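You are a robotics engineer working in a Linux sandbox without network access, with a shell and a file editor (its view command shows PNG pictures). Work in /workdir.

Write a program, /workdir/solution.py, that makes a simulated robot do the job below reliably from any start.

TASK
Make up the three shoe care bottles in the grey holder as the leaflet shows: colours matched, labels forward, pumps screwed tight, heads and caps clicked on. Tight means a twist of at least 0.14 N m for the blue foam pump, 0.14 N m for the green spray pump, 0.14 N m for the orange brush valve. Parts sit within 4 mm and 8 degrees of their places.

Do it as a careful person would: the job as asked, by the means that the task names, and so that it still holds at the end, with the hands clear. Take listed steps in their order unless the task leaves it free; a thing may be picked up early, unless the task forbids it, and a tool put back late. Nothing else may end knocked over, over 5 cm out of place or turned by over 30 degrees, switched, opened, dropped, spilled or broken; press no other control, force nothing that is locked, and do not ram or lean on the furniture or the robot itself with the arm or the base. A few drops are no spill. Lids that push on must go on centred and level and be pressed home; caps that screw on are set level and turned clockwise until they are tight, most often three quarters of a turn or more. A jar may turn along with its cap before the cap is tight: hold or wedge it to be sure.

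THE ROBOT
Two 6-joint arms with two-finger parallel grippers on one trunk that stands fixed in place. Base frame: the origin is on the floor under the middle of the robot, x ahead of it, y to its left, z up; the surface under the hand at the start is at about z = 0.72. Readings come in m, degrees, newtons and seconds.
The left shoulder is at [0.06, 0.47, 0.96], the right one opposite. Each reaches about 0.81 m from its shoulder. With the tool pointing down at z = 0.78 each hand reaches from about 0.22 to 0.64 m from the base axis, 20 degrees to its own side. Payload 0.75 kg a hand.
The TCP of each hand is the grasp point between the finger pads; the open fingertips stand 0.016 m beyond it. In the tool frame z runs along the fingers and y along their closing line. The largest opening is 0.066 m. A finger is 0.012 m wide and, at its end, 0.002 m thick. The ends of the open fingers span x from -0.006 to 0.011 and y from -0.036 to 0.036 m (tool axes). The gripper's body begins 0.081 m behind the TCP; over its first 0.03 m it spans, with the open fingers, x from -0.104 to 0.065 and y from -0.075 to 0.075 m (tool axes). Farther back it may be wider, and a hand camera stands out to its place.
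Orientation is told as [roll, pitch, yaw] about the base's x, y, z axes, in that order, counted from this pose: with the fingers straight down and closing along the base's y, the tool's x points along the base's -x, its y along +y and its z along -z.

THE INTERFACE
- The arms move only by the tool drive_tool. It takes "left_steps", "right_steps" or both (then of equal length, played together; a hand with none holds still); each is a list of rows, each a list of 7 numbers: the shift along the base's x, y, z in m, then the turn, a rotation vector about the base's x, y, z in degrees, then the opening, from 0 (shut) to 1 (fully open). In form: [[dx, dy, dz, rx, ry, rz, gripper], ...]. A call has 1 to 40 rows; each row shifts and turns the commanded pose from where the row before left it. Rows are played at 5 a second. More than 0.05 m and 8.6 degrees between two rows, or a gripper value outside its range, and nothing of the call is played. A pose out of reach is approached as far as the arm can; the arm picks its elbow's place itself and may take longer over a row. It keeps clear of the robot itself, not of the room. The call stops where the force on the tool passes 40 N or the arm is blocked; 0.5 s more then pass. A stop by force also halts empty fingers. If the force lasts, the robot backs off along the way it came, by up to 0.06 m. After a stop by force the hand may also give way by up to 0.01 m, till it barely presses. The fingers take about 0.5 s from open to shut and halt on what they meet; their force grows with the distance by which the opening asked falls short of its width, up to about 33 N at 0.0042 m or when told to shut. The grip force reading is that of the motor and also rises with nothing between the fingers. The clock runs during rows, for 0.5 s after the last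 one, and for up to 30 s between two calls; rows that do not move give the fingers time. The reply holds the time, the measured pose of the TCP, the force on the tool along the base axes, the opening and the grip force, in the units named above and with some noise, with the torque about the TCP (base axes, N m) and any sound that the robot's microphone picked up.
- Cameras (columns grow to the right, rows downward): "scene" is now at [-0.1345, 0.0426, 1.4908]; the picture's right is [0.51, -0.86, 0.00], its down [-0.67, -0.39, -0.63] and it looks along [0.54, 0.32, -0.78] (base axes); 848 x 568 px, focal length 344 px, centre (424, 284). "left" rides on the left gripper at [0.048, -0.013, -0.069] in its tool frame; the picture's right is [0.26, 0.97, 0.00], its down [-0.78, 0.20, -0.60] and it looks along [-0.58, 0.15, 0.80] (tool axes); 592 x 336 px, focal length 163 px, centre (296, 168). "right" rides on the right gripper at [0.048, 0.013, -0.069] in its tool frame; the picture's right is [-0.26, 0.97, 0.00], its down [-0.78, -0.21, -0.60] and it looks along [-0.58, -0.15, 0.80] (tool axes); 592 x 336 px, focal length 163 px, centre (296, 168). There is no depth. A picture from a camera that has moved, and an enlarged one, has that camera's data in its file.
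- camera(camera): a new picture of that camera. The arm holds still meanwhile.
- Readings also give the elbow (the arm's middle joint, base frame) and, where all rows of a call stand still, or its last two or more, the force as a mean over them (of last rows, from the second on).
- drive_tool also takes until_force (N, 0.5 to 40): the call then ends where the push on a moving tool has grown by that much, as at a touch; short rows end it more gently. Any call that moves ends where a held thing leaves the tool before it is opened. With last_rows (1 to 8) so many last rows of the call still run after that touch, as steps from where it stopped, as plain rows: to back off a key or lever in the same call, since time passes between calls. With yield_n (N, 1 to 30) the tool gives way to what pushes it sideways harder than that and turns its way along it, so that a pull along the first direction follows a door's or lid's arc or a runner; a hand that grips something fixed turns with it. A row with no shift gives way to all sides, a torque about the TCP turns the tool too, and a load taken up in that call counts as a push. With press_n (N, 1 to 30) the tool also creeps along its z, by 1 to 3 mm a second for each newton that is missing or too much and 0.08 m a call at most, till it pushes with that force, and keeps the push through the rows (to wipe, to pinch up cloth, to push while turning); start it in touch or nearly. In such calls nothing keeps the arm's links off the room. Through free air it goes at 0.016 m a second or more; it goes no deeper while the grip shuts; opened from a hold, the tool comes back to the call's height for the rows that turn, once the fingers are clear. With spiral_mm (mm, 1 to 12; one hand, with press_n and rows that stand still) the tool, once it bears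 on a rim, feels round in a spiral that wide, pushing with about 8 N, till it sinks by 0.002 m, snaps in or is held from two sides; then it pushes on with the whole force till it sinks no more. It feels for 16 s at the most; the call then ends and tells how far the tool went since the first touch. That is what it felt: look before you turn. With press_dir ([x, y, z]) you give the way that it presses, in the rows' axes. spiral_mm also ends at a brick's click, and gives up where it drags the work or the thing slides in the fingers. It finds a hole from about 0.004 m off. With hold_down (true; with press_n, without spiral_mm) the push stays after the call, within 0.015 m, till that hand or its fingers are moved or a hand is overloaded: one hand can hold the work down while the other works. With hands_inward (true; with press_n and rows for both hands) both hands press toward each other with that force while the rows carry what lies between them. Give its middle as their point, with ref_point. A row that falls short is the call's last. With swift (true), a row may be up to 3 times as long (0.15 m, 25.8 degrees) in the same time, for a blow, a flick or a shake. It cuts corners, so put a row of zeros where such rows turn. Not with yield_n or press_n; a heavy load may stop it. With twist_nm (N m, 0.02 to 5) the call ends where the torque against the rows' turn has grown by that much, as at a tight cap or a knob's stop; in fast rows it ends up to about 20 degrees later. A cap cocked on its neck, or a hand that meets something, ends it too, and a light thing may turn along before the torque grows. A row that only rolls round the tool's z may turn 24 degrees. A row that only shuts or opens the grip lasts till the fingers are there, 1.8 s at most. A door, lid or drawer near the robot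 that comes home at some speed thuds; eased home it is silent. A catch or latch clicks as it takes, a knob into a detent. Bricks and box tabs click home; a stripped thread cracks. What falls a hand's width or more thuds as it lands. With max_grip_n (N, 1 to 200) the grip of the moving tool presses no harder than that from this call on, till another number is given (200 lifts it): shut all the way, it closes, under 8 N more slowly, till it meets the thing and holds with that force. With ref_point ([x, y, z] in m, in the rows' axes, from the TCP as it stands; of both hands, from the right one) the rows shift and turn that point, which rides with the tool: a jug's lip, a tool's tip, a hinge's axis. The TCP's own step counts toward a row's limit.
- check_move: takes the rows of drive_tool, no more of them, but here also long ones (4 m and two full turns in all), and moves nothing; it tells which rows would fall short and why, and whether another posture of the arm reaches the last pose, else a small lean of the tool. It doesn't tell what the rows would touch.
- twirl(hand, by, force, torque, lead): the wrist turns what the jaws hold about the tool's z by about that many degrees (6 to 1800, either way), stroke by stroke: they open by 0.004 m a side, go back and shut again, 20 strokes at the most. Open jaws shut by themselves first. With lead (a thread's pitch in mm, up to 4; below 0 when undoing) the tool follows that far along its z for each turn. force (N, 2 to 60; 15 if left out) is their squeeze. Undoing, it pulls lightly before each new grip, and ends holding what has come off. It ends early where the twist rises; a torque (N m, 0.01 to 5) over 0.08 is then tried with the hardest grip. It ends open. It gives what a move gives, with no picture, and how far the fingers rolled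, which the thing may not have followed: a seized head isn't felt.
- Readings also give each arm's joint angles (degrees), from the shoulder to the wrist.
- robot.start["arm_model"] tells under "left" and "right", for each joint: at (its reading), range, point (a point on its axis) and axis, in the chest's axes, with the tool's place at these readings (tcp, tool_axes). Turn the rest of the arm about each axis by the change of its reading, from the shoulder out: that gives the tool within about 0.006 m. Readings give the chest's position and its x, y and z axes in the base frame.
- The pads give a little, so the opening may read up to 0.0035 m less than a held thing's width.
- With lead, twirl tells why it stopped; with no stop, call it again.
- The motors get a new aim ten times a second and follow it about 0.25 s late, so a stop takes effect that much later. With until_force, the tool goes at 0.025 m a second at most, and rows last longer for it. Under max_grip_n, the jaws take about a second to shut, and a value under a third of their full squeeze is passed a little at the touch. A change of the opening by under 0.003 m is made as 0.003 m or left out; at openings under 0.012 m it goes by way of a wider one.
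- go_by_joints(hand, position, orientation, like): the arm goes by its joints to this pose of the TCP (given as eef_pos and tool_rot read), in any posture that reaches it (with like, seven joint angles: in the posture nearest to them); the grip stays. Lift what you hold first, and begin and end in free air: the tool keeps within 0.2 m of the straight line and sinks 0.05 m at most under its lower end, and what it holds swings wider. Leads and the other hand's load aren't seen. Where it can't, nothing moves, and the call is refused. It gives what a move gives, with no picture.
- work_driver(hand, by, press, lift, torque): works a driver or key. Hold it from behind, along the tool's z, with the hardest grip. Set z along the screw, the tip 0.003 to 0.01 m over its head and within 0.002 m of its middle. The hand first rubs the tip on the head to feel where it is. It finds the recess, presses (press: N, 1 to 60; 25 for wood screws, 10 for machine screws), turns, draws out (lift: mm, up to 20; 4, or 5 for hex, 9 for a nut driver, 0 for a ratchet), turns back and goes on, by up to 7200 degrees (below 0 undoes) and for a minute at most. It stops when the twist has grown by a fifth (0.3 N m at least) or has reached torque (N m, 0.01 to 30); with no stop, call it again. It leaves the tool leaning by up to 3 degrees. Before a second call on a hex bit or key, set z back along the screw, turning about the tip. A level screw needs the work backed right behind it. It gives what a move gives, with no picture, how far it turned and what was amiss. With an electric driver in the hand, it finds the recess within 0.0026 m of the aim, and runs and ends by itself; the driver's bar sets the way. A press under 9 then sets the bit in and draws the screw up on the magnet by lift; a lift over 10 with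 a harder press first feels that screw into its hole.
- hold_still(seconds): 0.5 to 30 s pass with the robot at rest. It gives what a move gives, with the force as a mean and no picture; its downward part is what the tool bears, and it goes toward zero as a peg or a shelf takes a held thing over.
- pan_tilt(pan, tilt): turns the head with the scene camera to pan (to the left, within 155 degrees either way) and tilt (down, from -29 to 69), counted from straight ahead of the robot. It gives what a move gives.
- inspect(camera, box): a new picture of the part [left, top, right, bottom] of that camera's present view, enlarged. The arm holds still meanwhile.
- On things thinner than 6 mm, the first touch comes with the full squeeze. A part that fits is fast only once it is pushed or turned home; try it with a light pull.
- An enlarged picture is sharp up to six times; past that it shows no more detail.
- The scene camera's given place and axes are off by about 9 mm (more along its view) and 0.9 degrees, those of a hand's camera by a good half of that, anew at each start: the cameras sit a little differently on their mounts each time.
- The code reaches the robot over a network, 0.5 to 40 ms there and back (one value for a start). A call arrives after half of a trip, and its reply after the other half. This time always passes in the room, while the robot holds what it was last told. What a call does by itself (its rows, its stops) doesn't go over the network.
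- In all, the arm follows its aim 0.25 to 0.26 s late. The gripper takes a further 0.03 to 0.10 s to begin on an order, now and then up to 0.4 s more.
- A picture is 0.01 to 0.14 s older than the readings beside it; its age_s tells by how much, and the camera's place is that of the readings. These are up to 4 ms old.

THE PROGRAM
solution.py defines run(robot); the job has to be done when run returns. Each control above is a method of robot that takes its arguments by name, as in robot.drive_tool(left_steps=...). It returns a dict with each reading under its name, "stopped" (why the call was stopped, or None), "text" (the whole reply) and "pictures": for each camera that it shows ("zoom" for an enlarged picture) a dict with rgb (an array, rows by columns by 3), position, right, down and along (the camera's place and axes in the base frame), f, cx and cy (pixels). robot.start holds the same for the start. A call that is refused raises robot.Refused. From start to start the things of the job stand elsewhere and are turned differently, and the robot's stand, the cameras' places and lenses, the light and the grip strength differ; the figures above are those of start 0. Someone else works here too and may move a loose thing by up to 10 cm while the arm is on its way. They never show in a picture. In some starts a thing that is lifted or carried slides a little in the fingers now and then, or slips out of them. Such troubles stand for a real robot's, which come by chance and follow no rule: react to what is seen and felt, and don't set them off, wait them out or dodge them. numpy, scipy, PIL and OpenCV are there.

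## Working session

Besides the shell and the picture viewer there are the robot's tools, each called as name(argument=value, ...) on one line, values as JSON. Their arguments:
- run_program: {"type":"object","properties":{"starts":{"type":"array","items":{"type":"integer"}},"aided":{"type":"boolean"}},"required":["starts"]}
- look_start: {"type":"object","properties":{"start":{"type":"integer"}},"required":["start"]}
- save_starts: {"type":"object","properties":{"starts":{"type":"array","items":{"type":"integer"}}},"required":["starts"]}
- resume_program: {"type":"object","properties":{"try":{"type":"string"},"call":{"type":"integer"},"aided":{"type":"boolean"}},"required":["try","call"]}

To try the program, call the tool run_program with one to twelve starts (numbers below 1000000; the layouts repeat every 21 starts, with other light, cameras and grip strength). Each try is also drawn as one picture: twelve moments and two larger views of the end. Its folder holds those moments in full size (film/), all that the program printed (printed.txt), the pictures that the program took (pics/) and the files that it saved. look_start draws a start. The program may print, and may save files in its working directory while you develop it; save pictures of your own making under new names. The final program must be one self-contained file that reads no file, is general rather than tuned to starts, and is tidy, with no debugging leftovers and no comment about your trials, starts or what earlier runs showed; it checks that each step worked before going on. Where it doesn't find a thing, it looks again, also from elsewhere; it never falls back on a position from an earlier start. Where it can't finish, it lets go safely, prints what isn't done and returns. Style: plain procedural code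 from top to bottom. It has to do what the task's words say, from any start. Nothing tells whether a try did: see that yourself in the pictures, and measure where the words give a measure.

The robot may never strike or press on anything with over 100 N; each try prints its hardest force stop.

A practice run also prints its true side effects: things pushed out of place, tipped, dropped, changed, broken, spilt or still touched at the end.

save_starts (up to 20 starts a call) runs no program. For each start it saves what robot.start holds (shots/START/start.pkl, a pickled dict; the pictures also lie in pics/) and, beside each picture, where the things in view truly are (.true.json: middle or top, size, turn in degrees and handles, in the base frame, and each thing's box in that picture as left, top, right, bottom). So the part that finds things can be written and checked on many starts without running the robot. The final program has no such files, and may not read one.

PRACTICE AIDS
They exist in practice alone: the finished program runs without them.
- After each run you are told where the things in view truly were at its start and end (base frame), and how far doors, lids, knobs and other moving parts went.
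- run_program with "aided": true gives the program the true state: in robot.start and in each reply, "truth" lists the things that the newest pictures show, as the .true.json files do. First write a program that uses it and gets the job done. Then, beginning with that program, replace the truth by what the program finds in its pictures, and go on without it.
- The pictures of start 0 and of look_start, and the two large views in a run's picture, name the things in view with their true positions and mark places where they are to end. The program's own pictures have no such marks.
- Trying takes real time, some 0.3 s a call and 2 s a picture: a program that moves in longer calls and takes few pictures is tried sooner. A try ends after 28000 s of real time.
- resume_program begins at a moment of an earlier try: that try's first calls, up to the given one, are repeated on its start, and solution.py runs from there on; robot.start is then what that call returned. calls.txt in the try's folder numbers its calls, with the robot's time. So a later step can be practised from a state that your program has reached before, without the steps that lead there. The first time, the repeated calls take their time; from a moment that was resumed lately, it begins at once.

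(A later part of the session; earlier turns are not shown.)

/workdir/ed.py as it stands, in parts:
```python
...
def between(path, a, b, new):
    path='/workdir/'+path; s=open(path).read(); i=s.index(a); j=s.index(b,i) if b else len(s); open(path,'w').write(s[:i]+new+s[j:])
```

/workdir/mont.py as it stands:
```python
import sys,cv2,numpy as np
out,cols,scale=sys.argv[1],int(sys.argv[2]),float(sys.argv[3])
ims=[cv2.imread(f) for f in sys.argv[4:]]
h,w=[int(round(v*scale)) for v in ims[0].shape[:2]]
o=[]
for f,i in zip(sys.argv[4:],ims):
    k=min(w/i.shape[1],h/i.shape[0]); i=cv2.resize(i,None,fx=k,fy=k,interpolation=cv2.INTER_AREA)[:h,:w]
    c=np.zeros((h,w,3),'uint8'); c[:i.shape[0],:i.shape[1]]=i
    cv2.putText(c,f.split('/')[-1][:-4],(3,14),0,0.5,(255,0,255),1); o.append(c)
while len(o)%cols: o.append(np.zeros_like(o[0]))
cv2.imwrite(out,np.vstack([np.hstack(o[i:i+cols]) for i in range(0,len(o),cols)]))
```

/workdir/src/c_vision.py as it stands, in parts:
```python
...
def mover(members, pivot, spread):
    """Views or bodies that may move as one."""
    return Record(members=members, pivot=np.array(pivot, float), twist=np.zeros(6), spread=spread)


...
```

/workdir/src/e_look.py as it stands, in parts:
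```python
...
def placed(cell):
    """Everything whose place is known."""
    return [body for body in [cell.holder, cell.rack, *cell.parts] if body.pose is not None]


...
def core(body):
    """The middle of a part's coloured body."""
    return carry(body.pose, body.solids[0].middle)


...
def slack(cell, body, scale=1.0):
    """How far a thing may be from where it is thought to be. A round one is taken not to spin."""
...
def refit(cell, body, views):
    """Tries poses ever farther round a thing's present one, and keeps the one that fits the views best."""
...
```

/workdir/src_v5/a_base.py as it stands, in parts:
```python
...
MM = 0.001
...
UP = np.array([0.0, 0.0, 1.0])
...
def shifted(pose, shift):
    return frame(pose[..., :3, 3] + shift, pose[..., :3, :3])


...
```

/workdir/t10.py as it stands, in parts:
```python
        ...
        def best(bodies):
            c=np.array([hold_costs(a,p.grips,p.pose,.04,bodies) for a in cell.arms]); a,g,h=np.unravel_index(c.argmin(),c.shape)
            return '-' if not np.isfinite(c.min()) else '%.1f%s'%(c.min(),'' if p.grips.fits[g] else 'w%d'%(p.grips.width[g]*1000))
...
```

```bash
cd /workdir; sed -n 296,316p runs/029_start41/log.txt | cut -c1-260; echo; sed -n 348,362p runs/029_start42/log.txt | cut -c1-260; echo; sed -n 150,185p runs/029_start41/log.txt | cut -c1-260
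```

```text
      err [-0.02 0.02 -0.08 0.28 -0.04 -0.02] way [0 0 0 -1 1 0] [-0.4 0.6 0.2]
    settled True 1 0.8
at grip [-0.5 0.7 -0.1 -0 0.1 0.1]
  #183  396.8 r  4 [307 105.6 788.4] w41.3 g 33.0 F [1.4 2.9 1.8] T [-0.2 0.07 -0.01] {'max_grip_n': 200}  hardest press of base, trunk or arm so far: 50 N
  #184  398.6 r  9 [306.8 105.8 830.9] w23.4 g 33.6 F [-0.2 -1.8 -2.6] T [0.01 0 -0.01]  stopped in row 8 (right hand): the held thing left the tool; the commanded pose is now the measured one hardest press of base, trunk or arm so far: 50 N
      err [-0.01 -0.1 -0.32 0.19 0.46 0.08] way [-1 -1 -1 1 1 -1] [-0.2 0.2 2.5]
FIT 36 r[0 0.3 0.2 0.1 -0.1 0.1]  Ho:273/284 bB:14/14 gB:31/124 oB:35/35 oH:26/26 gC:15/15 V r394/498 gB[0.8 0.4 -0.2 1.2 -0 0.1]
in hand [-0.5 0.5 0.3 -0.9 -0.6 0.2] 0.25 124.0
  #186  401.4 r 10 [315.8 119.4 831] w23.4 g 32.8 F [-0.8 -0.8 18.8] T [-0.09 -0.18 -0.04]   hardest press of base, trunk or arm so far: 50 N
      err [-0.17 -2.68 -1.61 -0.68 -0.45 -0.11] way [-1 1 1 -1 -1 1] [8.6 13.7 41.1]
  #187  402.7 r  4 [315.6 118.8 830.9] w23.4 g 32.4 F [0.2 -0.8 1.3] T [0.04 -0.15 0.06]   hardest press of base, trunk or arm so far: 50 N
  #188  404.3 r  4 [316 120 831.6] w45.4 g 0.0 F [0 2.6 0.2] T [-0.02 0.01 0.01]   hardest press of base, trunk or arm so far: 50 N
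  #189  407.1 r 11 [297.9 97.9 885.3] w45.4 g 0.0 F [-0.6 0.1 -0.5] T [0.02 -0.01 0.03]   hardest press of base, trunk or arm so far: 50 N
      err [-0.04 0.22 0.51 -0.18 -0.32 0.1] way [1 -1 1 -1 1 1] [0.3 -1.6 -5.2]
TROUBLE the green bottle did not come free 
  #190  414.5 r 34 [280.6 -509.1 1022.7] w45.4 g 0.1 F [-0.9 1.3 -0.3] T [0 0.01 0.05]   hardest press of base, trunk or arm so far: 50 N
      err [-0.05 0.26 0.98 -0.45 -0.9 -0.3] way [-1 -1 1 1 1 -1] [-0.7 -1.7 -6.1]
FIT 37 s[-0 -0.1 -0.1 0 -0 0] Ho:813/854 R:316/317 bB:141/141 gB:4/326 oB:342/347 bP:217/293 gP:244/301 oP:213/233 bH:54/64 gH:82/82 oH:46/46 bC:101/101 gC:70/70 oC:131/131 V s119/259 s730/859 s763/862 s189/252 s641/677 s332/397
  refit green bottle -318 0.01 [0 0 0 0 0 0] -316 0.04 [-1.5 -5.8 -2.3 -5.6 1.7 -1.6] -45 0.45 [10.2 -11.5 -5.8 -0.8 -20.1 -1.3]
front label blue bottle 29.0 28.0
  guess green bottle view 0 [308 110 763] [-0 -0 1] own 0.97 all 260/267

at grip [0.3 0.3 0.3 -0.1 -0 -0]
  #228  380.1 l  4 [317.4 404 788.3] w41.4 g 25.2 F [-0.5 -0.5 1.2] T [0.03 0.11 -0.02] {'max_grip_n': 200} 
  #229  382.5 l  9 [317.1 404.5 827.4] w41.4 g 25.1 F [-1 0.9 -2.3] T [-0.04 0.05 0.02]  
      err [-0 0.3 -0.15 0.16 0.25 0.14] way [-1 -1 -1 -1 1 1] [-0.3 0.5 -0.9]
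FIT 43 l[-0.1 -0.3 -0.1 0.1 -0 -0] s[-0 0 0 0 0 0] Ho:153/163 bB:79/79 gB:14/14 oB:177/197 bP:249/400 gH:123/126 gC:46/46 V l408/475 s433/550
in hand [0.6 0.2 0.1 -0.1 0.1 0.1] 0.8984771573604061 197.0
  #232  386.8 l 33 [395.5 323 913.1] w0.0 g 19.9 F [-2.3 1.5 0.1] T [-0.01 0.04 -0.04]  stopped in row 13 (left hand): the held thing left the tool; the commanded pose is now the measured one
TROUBLE the orange bottle slipped out of the fingers 
  #233  394.4 l 35 [278.1 504.6 1029] w0.0 g 19.4 F [-0.5 0.2 0.6] T [-0.02 -0.03 -0.03]  
      err [-0.01 0.12 0.58 0.45 -0.36 -0.15] way [1 1 1 -1 -1 1] [-1.1 1.4 -3.5]
FIT 44 s[0 -0 -0.1 0 -0 0] Ho:694/966 R:324/324 bB:239/242 gB:121/121 bP:185/295 gP:355/371 oP:531/546 bH:97/103 gH:70/70 oH:78/80 bC:124/124 gC:97/97 oC:279/280 V s159/268 s785/897 s782/797 s141/217 s744/838 s583/602 bP[0.1 -1.1 -0 -0 -0 1.2]
front label blue bottle 49.0 37.0
front label green bottle 40.0 31.0
  guess orange bottle view 1 [392 351 764] [0 -0 1] own 1.00 all 285/285
  guess orange bottle view 1 [390 350 767] [0 -0 1] own 1.00 all 286/286

  #82  228.6 r  4 [458.7 -156.3 749.5] w0.0 g 22.8 F [-1.6 -1.1 -0.7] T [0.02 -0.03 0.04] {'max_grip_n': 200} 
  #83  231.3 r 11 [474.7 -183.9 805.3] w0.0 g 22.9 F [-0.3 -0.4 -1.2] T [0.01 -0.01 -0.04]  
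      err [0.1 0.1 -0.07 -0.18 0.13 0.01] way [-1 -1 -1 -1 1 -1] [-0.6 0.1 -0.7]
FIT 17 r[-0.1 -0.2 0.2 -0 0 0] s[0 0.1 0 0 -0 -0] Ho:392/433 R:156/164 bP:8/11 gP:70/342 bH:35/42 gH:66/75 oH:10/10 gC:91/91 oC:60/60 V r205/331 s683/897 bP[0.1 -0.3 0 -0 -0 -1.3] gP[-1 -0.3 0.3 -1.3 0.1 -0.4]
  refit green pump -202 0.20 [0 0 0 0 0 0] -201 0.21 [0.2 -9.3 2 -3.5 0.3 0.1] 254 0.94 [2.5 -26 1.4 -38.1 3 11.7]
in hand [-21.4 -8.8 -6.7 5.2 -41.2 -7.5] 0.9411764705882353 342.0
  #86  243.7 r 55 [381.7 -411.7 825.5] w0.0 g 22.4 F [-0.4 -0.1 0.1] T [-0.01 0.05 0.03]  
  #87  247.2 r 55 [420.8 -451.6 747.3] w0.0 g 22.8 F [1.8 -1.4 -0.5] T [0.01 0.03 0.07]  
      err [0.05 -0.09 0.21 0.08 -0.17 -0.19] way [-1 1 -1 -1 1 -1] [-0.5 0.6 -0]
watch 214 [0.66 -103 40 0.53] [0.66 -90 32 0.43] own 117
  #88  254.5 l 32 [490 -69.5 1014.8] w65.9 g 0.0 F [-0.8 0.4 -0.3] T [-0.03 -0.02 0.02]  
      err [0.11 -0.03 0.37 0.12 0.1 -0.04] way [-1 1 -1 -1 -1 -1] [-0.1 1.4 -2.7]
FIT 18 l[-0.2 -0.1 -0.1 0 -0 -0] r[1.8 -0.6 -0 -0.1 -0.1 0]  Ho:146/169 R:60/61 bP:8/9 gP:12/31 bH:5/7 gH:13/18 oH:7/7 gC:38/38 oC:19/19 V l308/359
FIT 19 l[0.4 0.1 -0.2 0 0 0.1] r[-1.3 -0.8 -0.6 0.6 0.5 0.6] s[0 0.1 0 -0 0 -0] R:145/145 bP:278/401 gP:110/435 oP:147/180 bH:127/147 V r220/388 l104/234 s483/686 bP[0 0 0 0 -0 1.2] gP[1.1 -1.9 -2.8 0.2 0.1 -0.9]
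  refit green pump -215 0.25 [0 0 0 0 0 0] 214 0.74 [-0.9 0.5 -7.4 -12.3 -6.8 0.5] 227 0.74 [-2.4 1.4 -5.2 -14 -7.9 -0.2] 177 0.73 [-0.9 0.6 -7.3 -12.7 -7.1 0.4]
  #93  258.4 r  8 [424 -451.5 755.2] w0.0 g 22.5 F [-0.2 0.5 7] T [-0.86 -0.34 -0.23]  stopped in row 4 (right hand): the force on the tool passed its limit at 57 N (the readings are from after the stop); the commanded pose is now the measured one
      err [0.54 -8.81 5.61 -2.13 -4.78 3.15] way [-1 1 -1 1 1 -1] [3.8 -4.8 30.1]
FIT 20 l[0.1 -0.8 0.1 0.1 0 0.1] r[-1.7 0.2 1 -0.2 -0.3 -0.3] s[-0.1 0.1 -0 -0 -0 0] R:90/90 bP:238/382 gP:440/461 oP:154/227 bH:125/141 V r294/442 l190/210 s563/649 gP[1.2 -0.5 -2.1 0.2 0.2 0.5]
  #97  261.0 r 13 [422.5 -453.2 761.6] w0.0 g 22.4 F [-2 1.2 5.2] T [-0.82 -0.28 -0.31]  stopped in row 5 (right hand): the force on the tool passed its limit at 48 N (the readings are from after the stop); the commanded pose is now the measured one
      err [-0.04 -10 5.62 -1.66 -1.59 2.39] way [-1 1 -1 1 1 -1] [4 -6.3 46.4]
put down [2.6 -4.6 40.8] 5.1
  #98  262.3 r  4 [422 -453 761] w0.0 g 22.8 F [1.8 -1.8 -0.2] T [0.01 0.05 0.01]  
  #99  263.9 r  4 [421.8 -453.3 760.7] w22.1 g 0.1 F [0.8 0.3 -0.6] T [0.03 0.02 0.03]  
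  #100  266.7 r 11 [405.6 -471.1 779.6] w22.1 g 0.2 F [2.5 -0.7 -1.9] T [0 0 -0.04]  stopped in row 8 (right hand): the arm was blocked (forearm on something outside); the commanded pose is now the measured one the right forearm leant on something, up to 50 N 
      err [3.16 -0.73 8.68 -0.56 -2.69 -0.78] way [-1 1 -1 -1 1 1] [-39.2 33.3 -14.8]
FIT 21 l[0.3 0.3 -0.2 -0.1 0 -0] r[-0.5 0.6 0.9 -0.1 0.1 -0.3] s[-0.1 -0.1 -0.1 0 -0 0] R:170/170 bP:324/391 gP:289/411 oP:232/289 bH:100/130 V r261/337 l211/317 s643/737 gP[2.2 -5.8 -0 0 0 4.5]
  #104  274.3 l 32 [291 499 1028.7] w65.9 g 0.0 F [1.3 0.2 -1] T [-0.02 -0.03 0.03]   hardest press of base, trunk or arm so far: 50 N
      err [0.28 0.09 0.95 -0.08 -1.64 -0.21] way [1 -1 1 1 1 1] [1.9 1.1 -5.3]
  #105  283.6 r 49 [229.4 -500.2 1063.2] w22.1 g 0.1 F [0.6 -0.2 0.8] T [0 -0.01 0.03]   hardest press of base, trunk or arm so far: 50 N
  #106  285.9 r 49 [278.9 -505.9 1027.3] w22.1 g 0.1 F [-0.3 0.3 -1.3] T [0 -0.03 0.04]   hardest press of base, trunk or arm so far: 50 N
      err [0.56 0.03 0.38 -0.16 0.07 0.37] way [1 1 1 -1 -1 -1] [-1.5 1.8 -2.1]
FIT 22 s[0 -0.1 -0.1 0 -0 0] Ho:933/964 R:316/317 bB:267/270 gB:255/275 oB:332/333 bP:218/293 gP:243/300 oP:211/233 bH:54/64 gH:82/82 oH:46/46 bC:93/95 gC:70/70 oC:131/131 V s370/385 s880/893 s762/862 s317/324 s590/613 s332/396
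CHECKPOINT 112 stock
PLAN blue bottle left cost 0.2 final  w 42.0 lean 10 10 t 285.9
  #113  293.8 l 25 [405.6 192.1 848.7] w63.0 g 0.0 F [-0.1 0.1 -0.2] T [-0.02 -0.05 0.01]   hardest press of base, trunk or arm so far: 50 N
      err [-0.21 0.38 0.31 0.75 -1.06 -0.94] way [-1 1 -1 1 -1 -1] [1 -0.8 -3.7]
```

```bash
cd /workdir; grep -n "line up\|lowered\|TROUBLE\|PLAN\|refit" runs/029_start40/log.txt | awk -F: '$1>280 && $1<440' | cut -c1-220; echo; grep -n "line up\|lowered\|TROUBLE\|PLAN\|refit" runs/029_start40/log.txt | awk -F: '$1>1060 && $1<1330' | cut -c1-220
```

```text
320:line up 0.64 37.8 0.57 True
324:lowered 26 1.42 30.6 0.8 True
342:line up 0.2 38.6 0.39 True
346:lowered 26 1.38 31.5 0.68 True
356:line up 0.55 37.1 0.29 True
360:lowered 26 1.86 30.6 0.64 True
376:line up 0.94 38.0 0.03 True
381:line up 0.77 38.2 0.1 True
385:lowered 26 1.24 30.1 0.47 True
389:TROUBLE the orange bottle would not go home 
420:PLAN orange bottle right cost 0.1 final  w 42.0 lean 0 0 t 456.5

1102:line up 0.78 16.3 0.27 True
1109:line up 0.72 17.3 0.71 True
1113:lowered 3 3.73 11.3 0.86 True
1127:line up 0.85 16.7 0.14 True
1134:line up 0.92 16.6 0.44 True
1141:line up 1.02 15.9 0.41 True
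1164:line up 1.57 15.6 0.73 True
1177:line up 1.01 15.7 1.53 True
1181:lowered 3 3.11 12.4 1.18 True
1197:line up 1.11 15.9 0.74 True
1204:line up 0.5 15.8 0.74 True
1208:lowered 3 3.69 10.8 0.23 True
1222:line up 0.47 15.5 1.1 True
1226:lowered 3 4.05 12.6 1.23 True
1230:TROUBLE the orange head would not go home 
1251:  refit orange head 25 0.60 [0 0 0 0 0 0] 19 0.60 [0 -0 -0.1 -0 0 0] 9 0.60 [0 -0 -0.1 -0 -0 -0]
1263:PLAN blue head left cost 1.3 final  w 20.6 lean 20 20 t 1415.0
1298:line up 1.25 15.3 0.09 True
1305:line up 0.77 15.3 0.26 True
1309:lowered 3 0.28 7.7 0.3 True
```

```bash
cd /workdir; sed -n 1102,1114p runs/029_start40/log.txt | cut -c1-240; sed -n 1203,1230p runs/029_start40/log.txt | cut -c1-240; echo; sed -n 316,325p runs/029_start40/log.txt | cut -c1-240;  sed -n 339,361p runs/029_start40/log.txt | cut -c1-240; cat t30.py
```

```text
line up 0.78 16.3 0.27 True
  #712 1295.7 l  4 [475.1 -104.9 885.6] w19.7 g 32.9 F [-2.6 3.7 -0.3] T [-0.01 -0.02 -0.05]  
      err [0.08 -0.12 -0.83 0.07 1.03 0.09] way [0 0 0 1 1 0] [0.8 0 5.3]
  #713 1297.1 l  4 [474.3 -104.8 881.1] w19.7 g 33.2 F [0.8 -1.8 -0.5] T [0.05 0.03 -0.02]  
      err [-0.03 -0.19 0.28 0.12 -0.31 -0.09] way [0 1 0 -1 0 0] [0.1 -0 0.8]
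    settled True 2 0.5
FIT 137 l[-0 0.1 -0.1 0 0 0]  Ho:16/16 R:106/106 gB:4/4 oB:20/24 gP:4/4 oP:77/80 oH:29/29 V l256/263
line up 0.72 17.3 0.71 True
  #715 1299.4 l  8 [477.6 -107.7 875.1] w19.7 g 33.3 F [1.7 -1.9 3.5] T [0.02 0.01 -0.04]  
      err [0.09 0.05 -1.15 0.03 0.1 0.06] way [-1 1 1 -1 -1 1] [3.4 -2.6 7.6]
FIT 138 l[-0.4 0.1 -0.5 -0.1 -0 0]  Ho:6/12 R:108/108 gB:3/3 oB:18/25 gP:2/2 oP:68/72 oH:29/29 V l234/251
lowered 3 3.73 11.3 0.86 True
  #717 1301.4 l  6 [477.9 -109.7 893.9] w19.7 g 33.0 F [2.5 -3 -0.5] T [0.03 0.03 0]  
FIT 148 l[-0 0 0.1 0 0 -0]  Ho:16/16 R:107/108 gB:5/5 oB:20/25 gP:4/4 oP:71/79 oH:30/30 V l253/267
line up 0.5 15.8 0.74 True
  #760 1351.9 l  8 [476.3 -108.7 873.6] w19.7 g 32.8 F [-1 1.5 3.9] T [-0.01 -0.05 0.02]  
      err [-0.09 -0.04 -0.98 0.44 0.35 -0.2] way [-1 1 1 1 -1 1] [1.5 -2.5 6.8]
FIT 149 l[0.4 0.2 0 -0 0 -0]  Ho:12/12 R:108/109 gB:4/4 oB:10/25 gP:3/3 oP:40/71 oH:30/30 V l207/254
lowered 3 3.69 10.8 0.23 True
  #762 1353.9 l  6 [478.7 -111.4 893.1] w19.7 g 32.9 F [2.8 -3.7 -0.4] T [0.02 0.04 0]  
      err [0 0.71 -1.2 0.33 0.21 -0.3] way [-1 -1 -1 1 1 -1] [2.3 -1.8 -0.4]
FIT 150 l[-0.6 -0.6 -0.1 0 -0 0.1]  Ho:1/1 R:112/112 oB:14/16 oP:89/91 oH:30/30 gC:14/14 V l260/264
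  #764 1356.1 l  7 [475.5 -108.3 879.9] w19.7 g 32.9 F [2.3 -2.4 0.6] T [0.02 0.02 -0.01]  
      err [-0.1 0.21 -0.46 0.06 -0.29 0.04] way [1 -1 1 -1 -1 1] [0.6 -2.3 1.4]
  #765 1357.4 l  4 [474.3 -105.6 877.6] w19.7 g 33.3 F [-2.1 2.9 -0.7] T [-0.02 -0.01 -0.02]  
      err [-0.04 -0 -0.08 0.28 0.44 -0.28] way [0 0 0 1 1 0] [-0.5 0.7 -0.4]
  #766 1358.8 l  4 [475.6 -106.8 879.4] w19.7 g 32.6 F [3.2 -2.7 0.7] T [0.04 0 0]  
      err [-0 -0.08 0.11 0.03 -0.45 -0.06] way [0 0 0 0 -1 0] [0.7 -0.6 1.1]
  #767 1360.1 l  4 [474.8 -105.8 878.1] w19.7 g 32.9 F [-1.9 2.2 -0.2] T [-0.01 -0.03 0.03]  
      err [-0.01 0.09 -0.18 0.17 0.34 -0.04] way [0 0 0 0 1 0] [-0.1 0.3 -0.5]
    settled True 3 0.6
FIT 151 l[0 0 0.2 0 -0 -0]  Ho:15/15 R:104/106 gB:3/3 oB:19/25 gP:4/4 oP:75/79 oH:30/30 V l250/262
line up 0.47 15.5 1.1 True
  #769 1362.5 l  8 [476.3 -109.6 876] w19.7 g 32.5 F [1.7 -1.3 5] T [-0.02 -0.02 0.02]  
      err [-0.15 -0.27 -0.85 0.22 -0.03 -0.4] way [1 1 1 -1 -1 1] [1.3 -3.9 9.5]
FIT 152 l[-0 0.6 -0.6 -0.1 0 0]  Ho:10/10 R:109/109 gB:3/3 oB:17/25 gP:2/2 oP:70/76 oH:30/30 V l241/255
lowered 3 4.05 12.6 1.23 True
  #771 1364.7 l  6 [476 -109.5 893.5] w19.7 g 33.1 F [1.6 -1 0] T [0.02 0.02 -0.01]  
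      err [0.06 -0.18 0.4 -0.16 -0.34 0.19] way [-1 -1 -1 1 1 -1] [0.3 0.6 0.1]
FIT 153 l[0.1 -0.3 0.5 0.1 -0 -0]  Ho:1/1 R:109/109 oB:14/16 oP:91/92 oH:30/30 gC:12/12 V l257/260
TROUBLE the orange head would not go home 

  #207  362.1 r  4 [476 -106.2 831.3] w41.3 g 32.6 F [0.6 -0.8 -2.7] T [-0.06 0.01 -0.01]  
      err [0.01 -0.08 0.06 -0.04 -0.04 0] way [0 0 0 1 0 0] [0 -0 0.4]
    settled True 8 0.4
FIT 46 l[-0.2 -0.1 -0.2 0 0 0] r[0.1 -0.2 -0.1 0.1 -0.1 0.1]  Ho:210/229 R:10/11 bB:48/64 gB:63/75 oB:217/222 gP:29/46 bH:44/55 oC:24/24 V r320/371 l325/355
line up 0.64 37.8 0.57 True
  #210  364.5 r  7 [477.6 -105.8 823.5] w41.3 g 32.9 F [0.2 -0.2 0.4] T [-0.02 0 -0.04]  
      err [0.01 -0.49 0.16 -0.18 -0.26 -0.04] way [-1 1 -1 1 -1 1] [1.2 0.4 4]
FIT 47 r[-0 -0.2 0.1 0.1 -0 0.1]  Ho:46/49 bB:49/58 gB:14/15 oB:151/156 gP:33/46 bH:47/58 oC:21/21 V r361/403
lowered 26 1.42 30.6 0.8 True
  #212  366.5 r  6 [476.2 -107.8 841.6] w41.3 g 32.8 F [-1.4 -1.7 -1.8] T [0.01 -0.03 0]  
      err [-0.04 0.01 -0.05 0.04 -0.01 -0.04] way [0 0 0 0 -1 0] [0.4 0 0.2]
    settled True 5 0.8
FIT 49 l[-0.1 -0.1 -0.1 0 -0 0] r[-0 -0.1 -0.2 0.1 -0 0]  Ho:220/232 R:10/11 bB:59/68 gB:59/74 oB:219/222 gP:32/45 bH:40/55 oC:27/27 V r333/370 l333/364
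line up 0.2 38.6 0.39 True
  #223  378.1 r  8 [477.5 -106 824.7] w41.3 g 33.2 F [-1.7 -2.2 -1] T [0.03 -0.04 0]  
      err [-0.07 -0.45 -0.17 0 0.3 -0.05] way [-1 1 -1 1 -1 -1] [1.2 0.2 5.1]
FIT 50 r[0 0.1 0.2 0 -0 0]  Ho:46/48 bB:46/54 gB:14/15 oB:151/156 gP:30/44 bH:49/57 oC:22/22 V r358/396
lowered 26 1.38 31.5 0.68 True
  #225  380.1 r  6 [477.3 -106.5 841.7] w41.3 g 33.2 F [0.6 0.8 -1.6] T [0.02 -0.05 0.03]  
      err [-0.06 0.16 0.07 -0.1 -0.19 0.12] way [1 -1 -1 -1 1 1] [0.6 -0.7 -1.9]
FIT 51 l[-0.1 -0.1 -0.1 0 -0 0] r[-0.1 -0.2 -0.2 -0 -0 -0]  Ho:242/260 R:17/18 bB:47/70 gB:57/73 oB:222/223 gP:34/45 bH:40/52 oC:37/37 V r335/371 l361/407
  #228  382.3 r  6 [476.3 -106.9 830.4] w41.3 g 32.5 F [0.2 -0.2 -2.2] T [0 0.01 0.03]  
      err [-0.05 -0.2 0.44 0.03 -0.42 0.05] way [-1 1 1 1 -1 -1] [0 -0.6 -0.2]
  #229  383.6 r  4 [476.3 -106.7 830.6] w41.3 g 33.2 F [-1.6 -1.6 -1.8] T [-0.01 -0.02 -0.01]  
      err [0.02 0.01 -0.06 -0.12 0.05 0.02] way [0 0 0 1 0 0] [0.2 -0.1 0.2]
    settled True 1 0.3
FIT 52 l[-0 -0.1 -0 0 0 0] r[0 0.1 -0.1 0 0 0]  Ho:211/227 R:9/9 bB:64/70 gB:66/78 oB:218/222 gP:30/44 bH:41/55 oC:25/25 V r339/377 l325/353
line up 0.55 37.1 0.29 True
  #232  386.0 r  7 [478 -106.1 823.6] w41.3 g 32.9 F [-1 -1.2 2.1] T [0 0.11 0.05]  
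      err [-0.08 -0.28 -0.28 -0.09 0.25 0.05] way [1 1 -1 -1 -1 -1] [1.6 0.1 4.1]
FIT 53 r[-0.1 -0.1 0.1 0 -0 0]  Ho:45/49 bB:49/59 gB:17/18 oB:152/156 gP:30/43 bH:47/59 oC:23/23 V r363/407
lowered 26 1.86 30.6 0.64 True
  #234  388.1 r  6 [478.3 -105.9 842.1] w41.3 g 33.2 F [1.9 1.1 -1.5] T [-0.03 0.04 0.05]  
import re,sys,glob,collections
past={'bottle':{26:29.5,-3:2},'pump':{68:73,2:8.5},'head':{3:10.6},'cap':{13:17,-1:6.5}}
st=collections.defaultdict(list); lu=collections.defaultdict(int); 
for f in sorted(glob.glob(f'runs/{sys.argv[1]}_start*/log.txt')):
    kind=None
    for l in open(f):
        w=l.split()
        if l.startswith('PLAN'): kind=w[2]; col=w[1]
        if l.startswith('line up'): lu[kind]+=1
        if l.startswith('lowered'):
            if 'start13' in f and kind=='head' and col=='green' and sys.argv[1]=='026': continue
            d=int(w[1]); st[kind,d].append((float(w[2]),float(w[3]),float(w[4]),w[5],f.split('/')[1][4:],col))
for k,v in st.items():
    bad=[x for x in v if x[1]>past[k[0]][k[1]] or x[3]!='True']
    print(k,len(v),'bad',len(bad),bad); print('    above',sorted(x[1] for x in v if x not in bad)); print('    beside',sorted(round(x[0],1) for x in v if x not in bad)[-6:])
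print(dict(lu))
```

```bash
cd /workdir; python3 t30.py 029 | cut -c1-1500; python3 t30.py 028 | grep -A2 "'head'" | cut -c1-1200; python3 mont.py v/a.png 2 1 runs/029_start40/fit148.jpg runs/029_start40/fit149.jpg runs/029_start40/fit151.jpg runs/029_start40/fit152.jpg
```

```text
('bottle', 26) 50 bad 16 [(1.49, 30.6, 0.51, 'True', 'start35', 'blue'), (0.65, 30.0, 0.6, 'True', 'start35', 'blue'), (1.76, 31.2, 0.05, 'True', 'start36', 'green'), (1.26, 30.3, 0.52, 'True', 'start37', 'blue'), (0.74, 30.1, 0.4, 'True', 'start39', 'green'), (0.82, 30.3, 0.31, 'True', 'start40', 'blue'), (1.42, 30.6, 0.8, 'True', 'start40', 'orange'), (1.38, 31.5, 0.68, 'True', 'start40', 'orange'), (1.86, 30.6, 0.64, 'True', 'start40', 'orange'), (1.24, 30.1, 0.47, 'True', 'start40', 'orange'), (0.39, 30.5, 0.53, 'True', 'start41', 'orange'), (1.57, 31.6, 0.46, 'True', 'start41', 'orange'), (0.7, 30.9, 0.35, 'True', 'start41', 'orange'), (1.0, 31.2, 0.66, 'True', 'start41', 'orange'), (0.63, 29.7, 0.88, 'True', 'start42', 'orange'), (2.74, 31.8, 0.31, 'True', 'start43', 'orange')]
    above [23.9, 24.3, 24.3, 24.5, 24.5, 24.5, 24.8, 24.9, 25.0, 25.0, 25.2, 25.2, 25.2, 25.3, 25.3, 25.4, 25.5, 26.0, 26.1, 26.1, 26.1, 26.1, 26.2, 26.2, 26.3, 26.5, 26.7, 26.7, 26.8, 26.8, 26.9, 27.2, 27.3, 27.5]
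    beside [1.3, 1.4, 1.4, 1.4, 1.5, 1.5]
('bottle', -3) 34 bad 0 []
    above [-0.3, -0.1, 0.0, 0.0, -0.0, 0.1, 0.1, 0.1, 0.2, 0.2, 0.2, 0.2, 0.2, 0.3, 0.3, 0.3, 0.3, 0.3, 0.4, 0.4, 0.4, 0.4, 0.5, 0.5, 0.5, 0.6, 0.6, 0.6, 0.6, 0.7, 0.7, 0.8, 0.8, 1.2]
    beside [1.1, 1.2, 1.2, 1.4, 1.6, 2.0]
('pump', 68) 34 bad 0 []
    above [66.2, 67.0, 67.1, 67.4, 67.4, 67.4, 67.6, 67.9, 67.9, 68.3, 68.3, 68.4, 68.5, 68.6, 68.6, 68.7, 68.8, 68.9, 68.9, 68.9, 69.0, 69.1, 69.2, 69.2, 69.3, 69.4, 69.5, 69.5, 69.7, 69.8, 69.8, 70.7, 70.7, 70.8]
    beside [2.1, 2.2, 2.4, 2.4, 2.6, 2.8]
('pump', 2) 34 bad 1 [(2.86, 13.4, 0.94, 'True', 'start38', 'green')]
    above [5.1, 5.1, 5.2, 5.2, 5.2, 5.2, 5.3, 5.3, 5.3, 5.3, 5.3, 5.4, 5.4, 5.4, 5.4, 5.5, 5.5, 5.5, 5.6, 5.6, 5.6, 5.6, 5.6, 5.6, 5.6, 5.6, 5.7, 5.7, 5.8, 5.8, 5.8, 5.9, 6.0]
    beside [0.8, 1.0, 1.0, 1.2, 1.5, 1.7]
('head', 3) 44 bad 11 [(4.43, 11.9, 1.26, 'True', 'start36', 'orange'), (2.63, 11.1, 0.7, 'True', 'start37', 'orange'), (2.42, 11.2, 0.67, 'True', 'start37', 'orange'), (3.73, 11.3, 0.86, 'True', 'start40', 'orange'), (3.11, 12.4, 1.18, 'True', 'start40', 'orange'), (3.69, 10.8, 0.23, 'True', 'start40', 'orange'), (4.05, 12.6, 1.23, 'True', 'start40', 'orange'), (2.34, 11.3, 0.67, 'True', 'start43', 'orange'), (2.11, 11.1, 0.55, 'True', 'start43', 'orange'), (3.09, 11.6, 0.83, 'True', 'start43', 'orange'), (2.51, 11.2, 0.92, 'True', 'start45', 'green')]
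    above [6.2, 6.4, 6.8, 6.8, 7.3, 7.4, 7.4, 7.5, 7.6, 7.7, 7.7, 7.8, 7.8, 7.8, 7.8, 7.9, 7.9, 7.9, 8.0, 8.2, 8.2, 8.2, 8.4, 8.6, 8.7, 8.7, 9.0, 9.0, 9.1, 9.1, 9.1, 9.2, 9.9]
    beside [1.0, 1.1, 1.1, 2.2, 2.7, 3.5]
('cap', 13) 32 bad 0 []
    above [11.5, 12.0, 12.3, 12.5, 12.6, 12.7, 12.7, 13.0, 13.0, 13.2, 13.3, 13.4, 13.4, 13.4, 13.4, 13.4, 13.5, 13.5, 13.5, 13.5, 13.5, 13.6, 13.7, 13.7, 13.8, 13.8, 14.0, 14.1, 14.1, 14.4, 14.8, 15.7]
    beside [2.4, 2.4, 2.7, 3.0, 3.0, 3.8]
('cap', -1) 32 bad 0 []
    above [0.7, 0.8, 0.8, 0.8, 0.8, 0.8, 0.9, 0.9, 1.0, 1.1, 1.1, 1.1, 1.1, 1.2, 1.2, 1.2, 1.2, 1.3, 1.4, 1.5, 1.5, 1.5, 1.5, 1.6, 1.6, 1.8, 2.0, 2.1, 2.4, 4.7, 5.5, 5.5]
    beside [1.1, 1.1, 1.2, 1.2, 1.7, 2.1]
{'bottle': 103, 'pump': 97, 'head': 85, 'cap': 84}
('head', 3) 32 bad 3 [(2.33, 11.7, 1.18, 'True', 'start20', 'green'), (2.45, 12.0, 0.8, 'True', 'start20', 'green'), (4.13, 11.6, 1.34, 'True', 'start31', 'orange')]
    above [6.7, 7.1, 7.1, 7.4, 7.4, 7.4, 7.5, 7.6, 7.6, 7.8, 7.9, 7.9, 8.0, 8.1, 8.6, 8.8, 8.8, 8.9, 8.9, 9.0, 9.0, 9.0, 9.0, 9.0, 9.1, 9.3, 9.4, 9.6, 9.9]
    beside [1.2, 1.3, 1.5, 1.9, 2.6, 3.6]
--
{'bottle': 115, 'pump': 102, 'head': 74, 'cap': 99}
```

View /workdir/v/a.png

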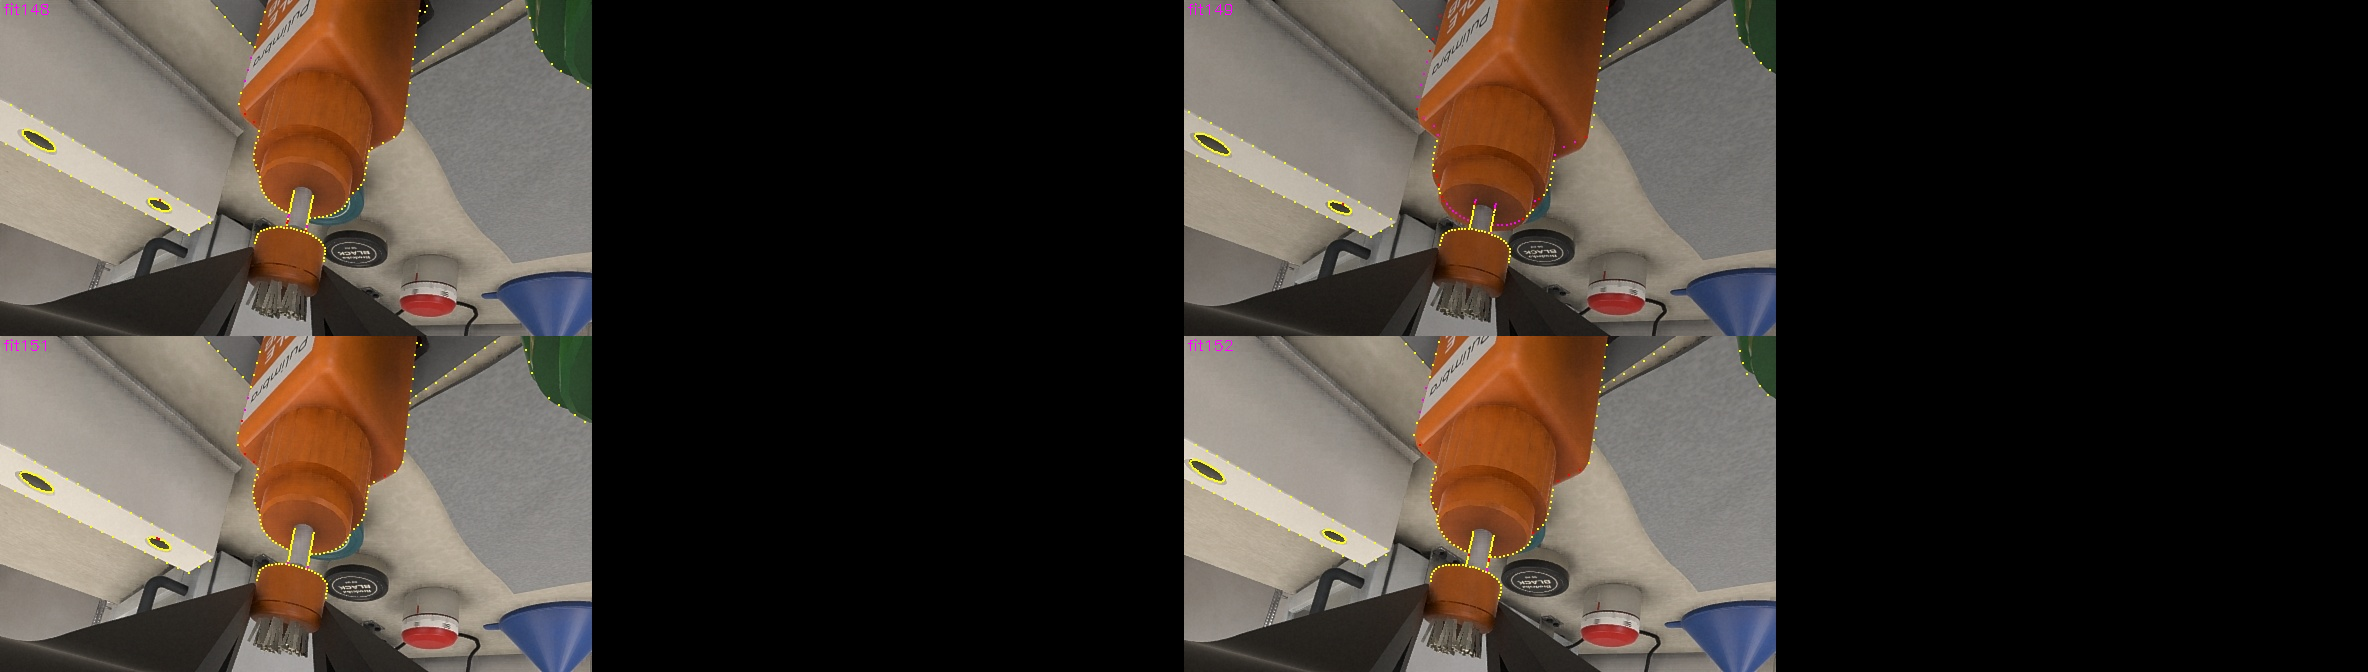

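```bash
cd /workdir; export OMP_NUM_THREADS=1; cat > e63.py <<'EOF'
from ed import *
# refit: slides of a held bottle
between('src/e_look.py', 'def refit(cell, body, views):', '        moved = mover([body], core(body), slack(cell, body, max(scale, 1)))', '''def refit(cell, body, views):
    """Tries poses ever farther round a thing's present one, and keeps the one that fits the views best.

    A held thing may have turned far in the fingers, and a bottle may have slid down in them.
    """
    start, others, tries = body.pose, placed(cell), []
    held = any(body is arm.load for arm in cell.arms)
    for scale, slide in [(0, 0), (3, 0), (8, 0)] + [(5, 13), (5, 26), (5, 39)] * (held and body.kind == "bottle") + [(20, 0)] * held:
        if tries and max(share for _, share, _ in tries) > 0.75:
            break
        body.pose = shifted(start, -slide * MM * UP)
''')
EOF
sed -n 1,30p ed.py
```

```text
def sub(path, old, new, count=1):
    path='/workdir/'+path; s=open(path).read(); assert old in s, (path, old[:60]); open(path,'w').write(s.replace(old,new,count))
def between(path, a, b, new):
    path='/workdir/'+path; s=open(path).read(); i=s.index(a); j=s.index(b,i) if b else len(s); open(path,'w').write(s[:i]+new+s[j:])
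```

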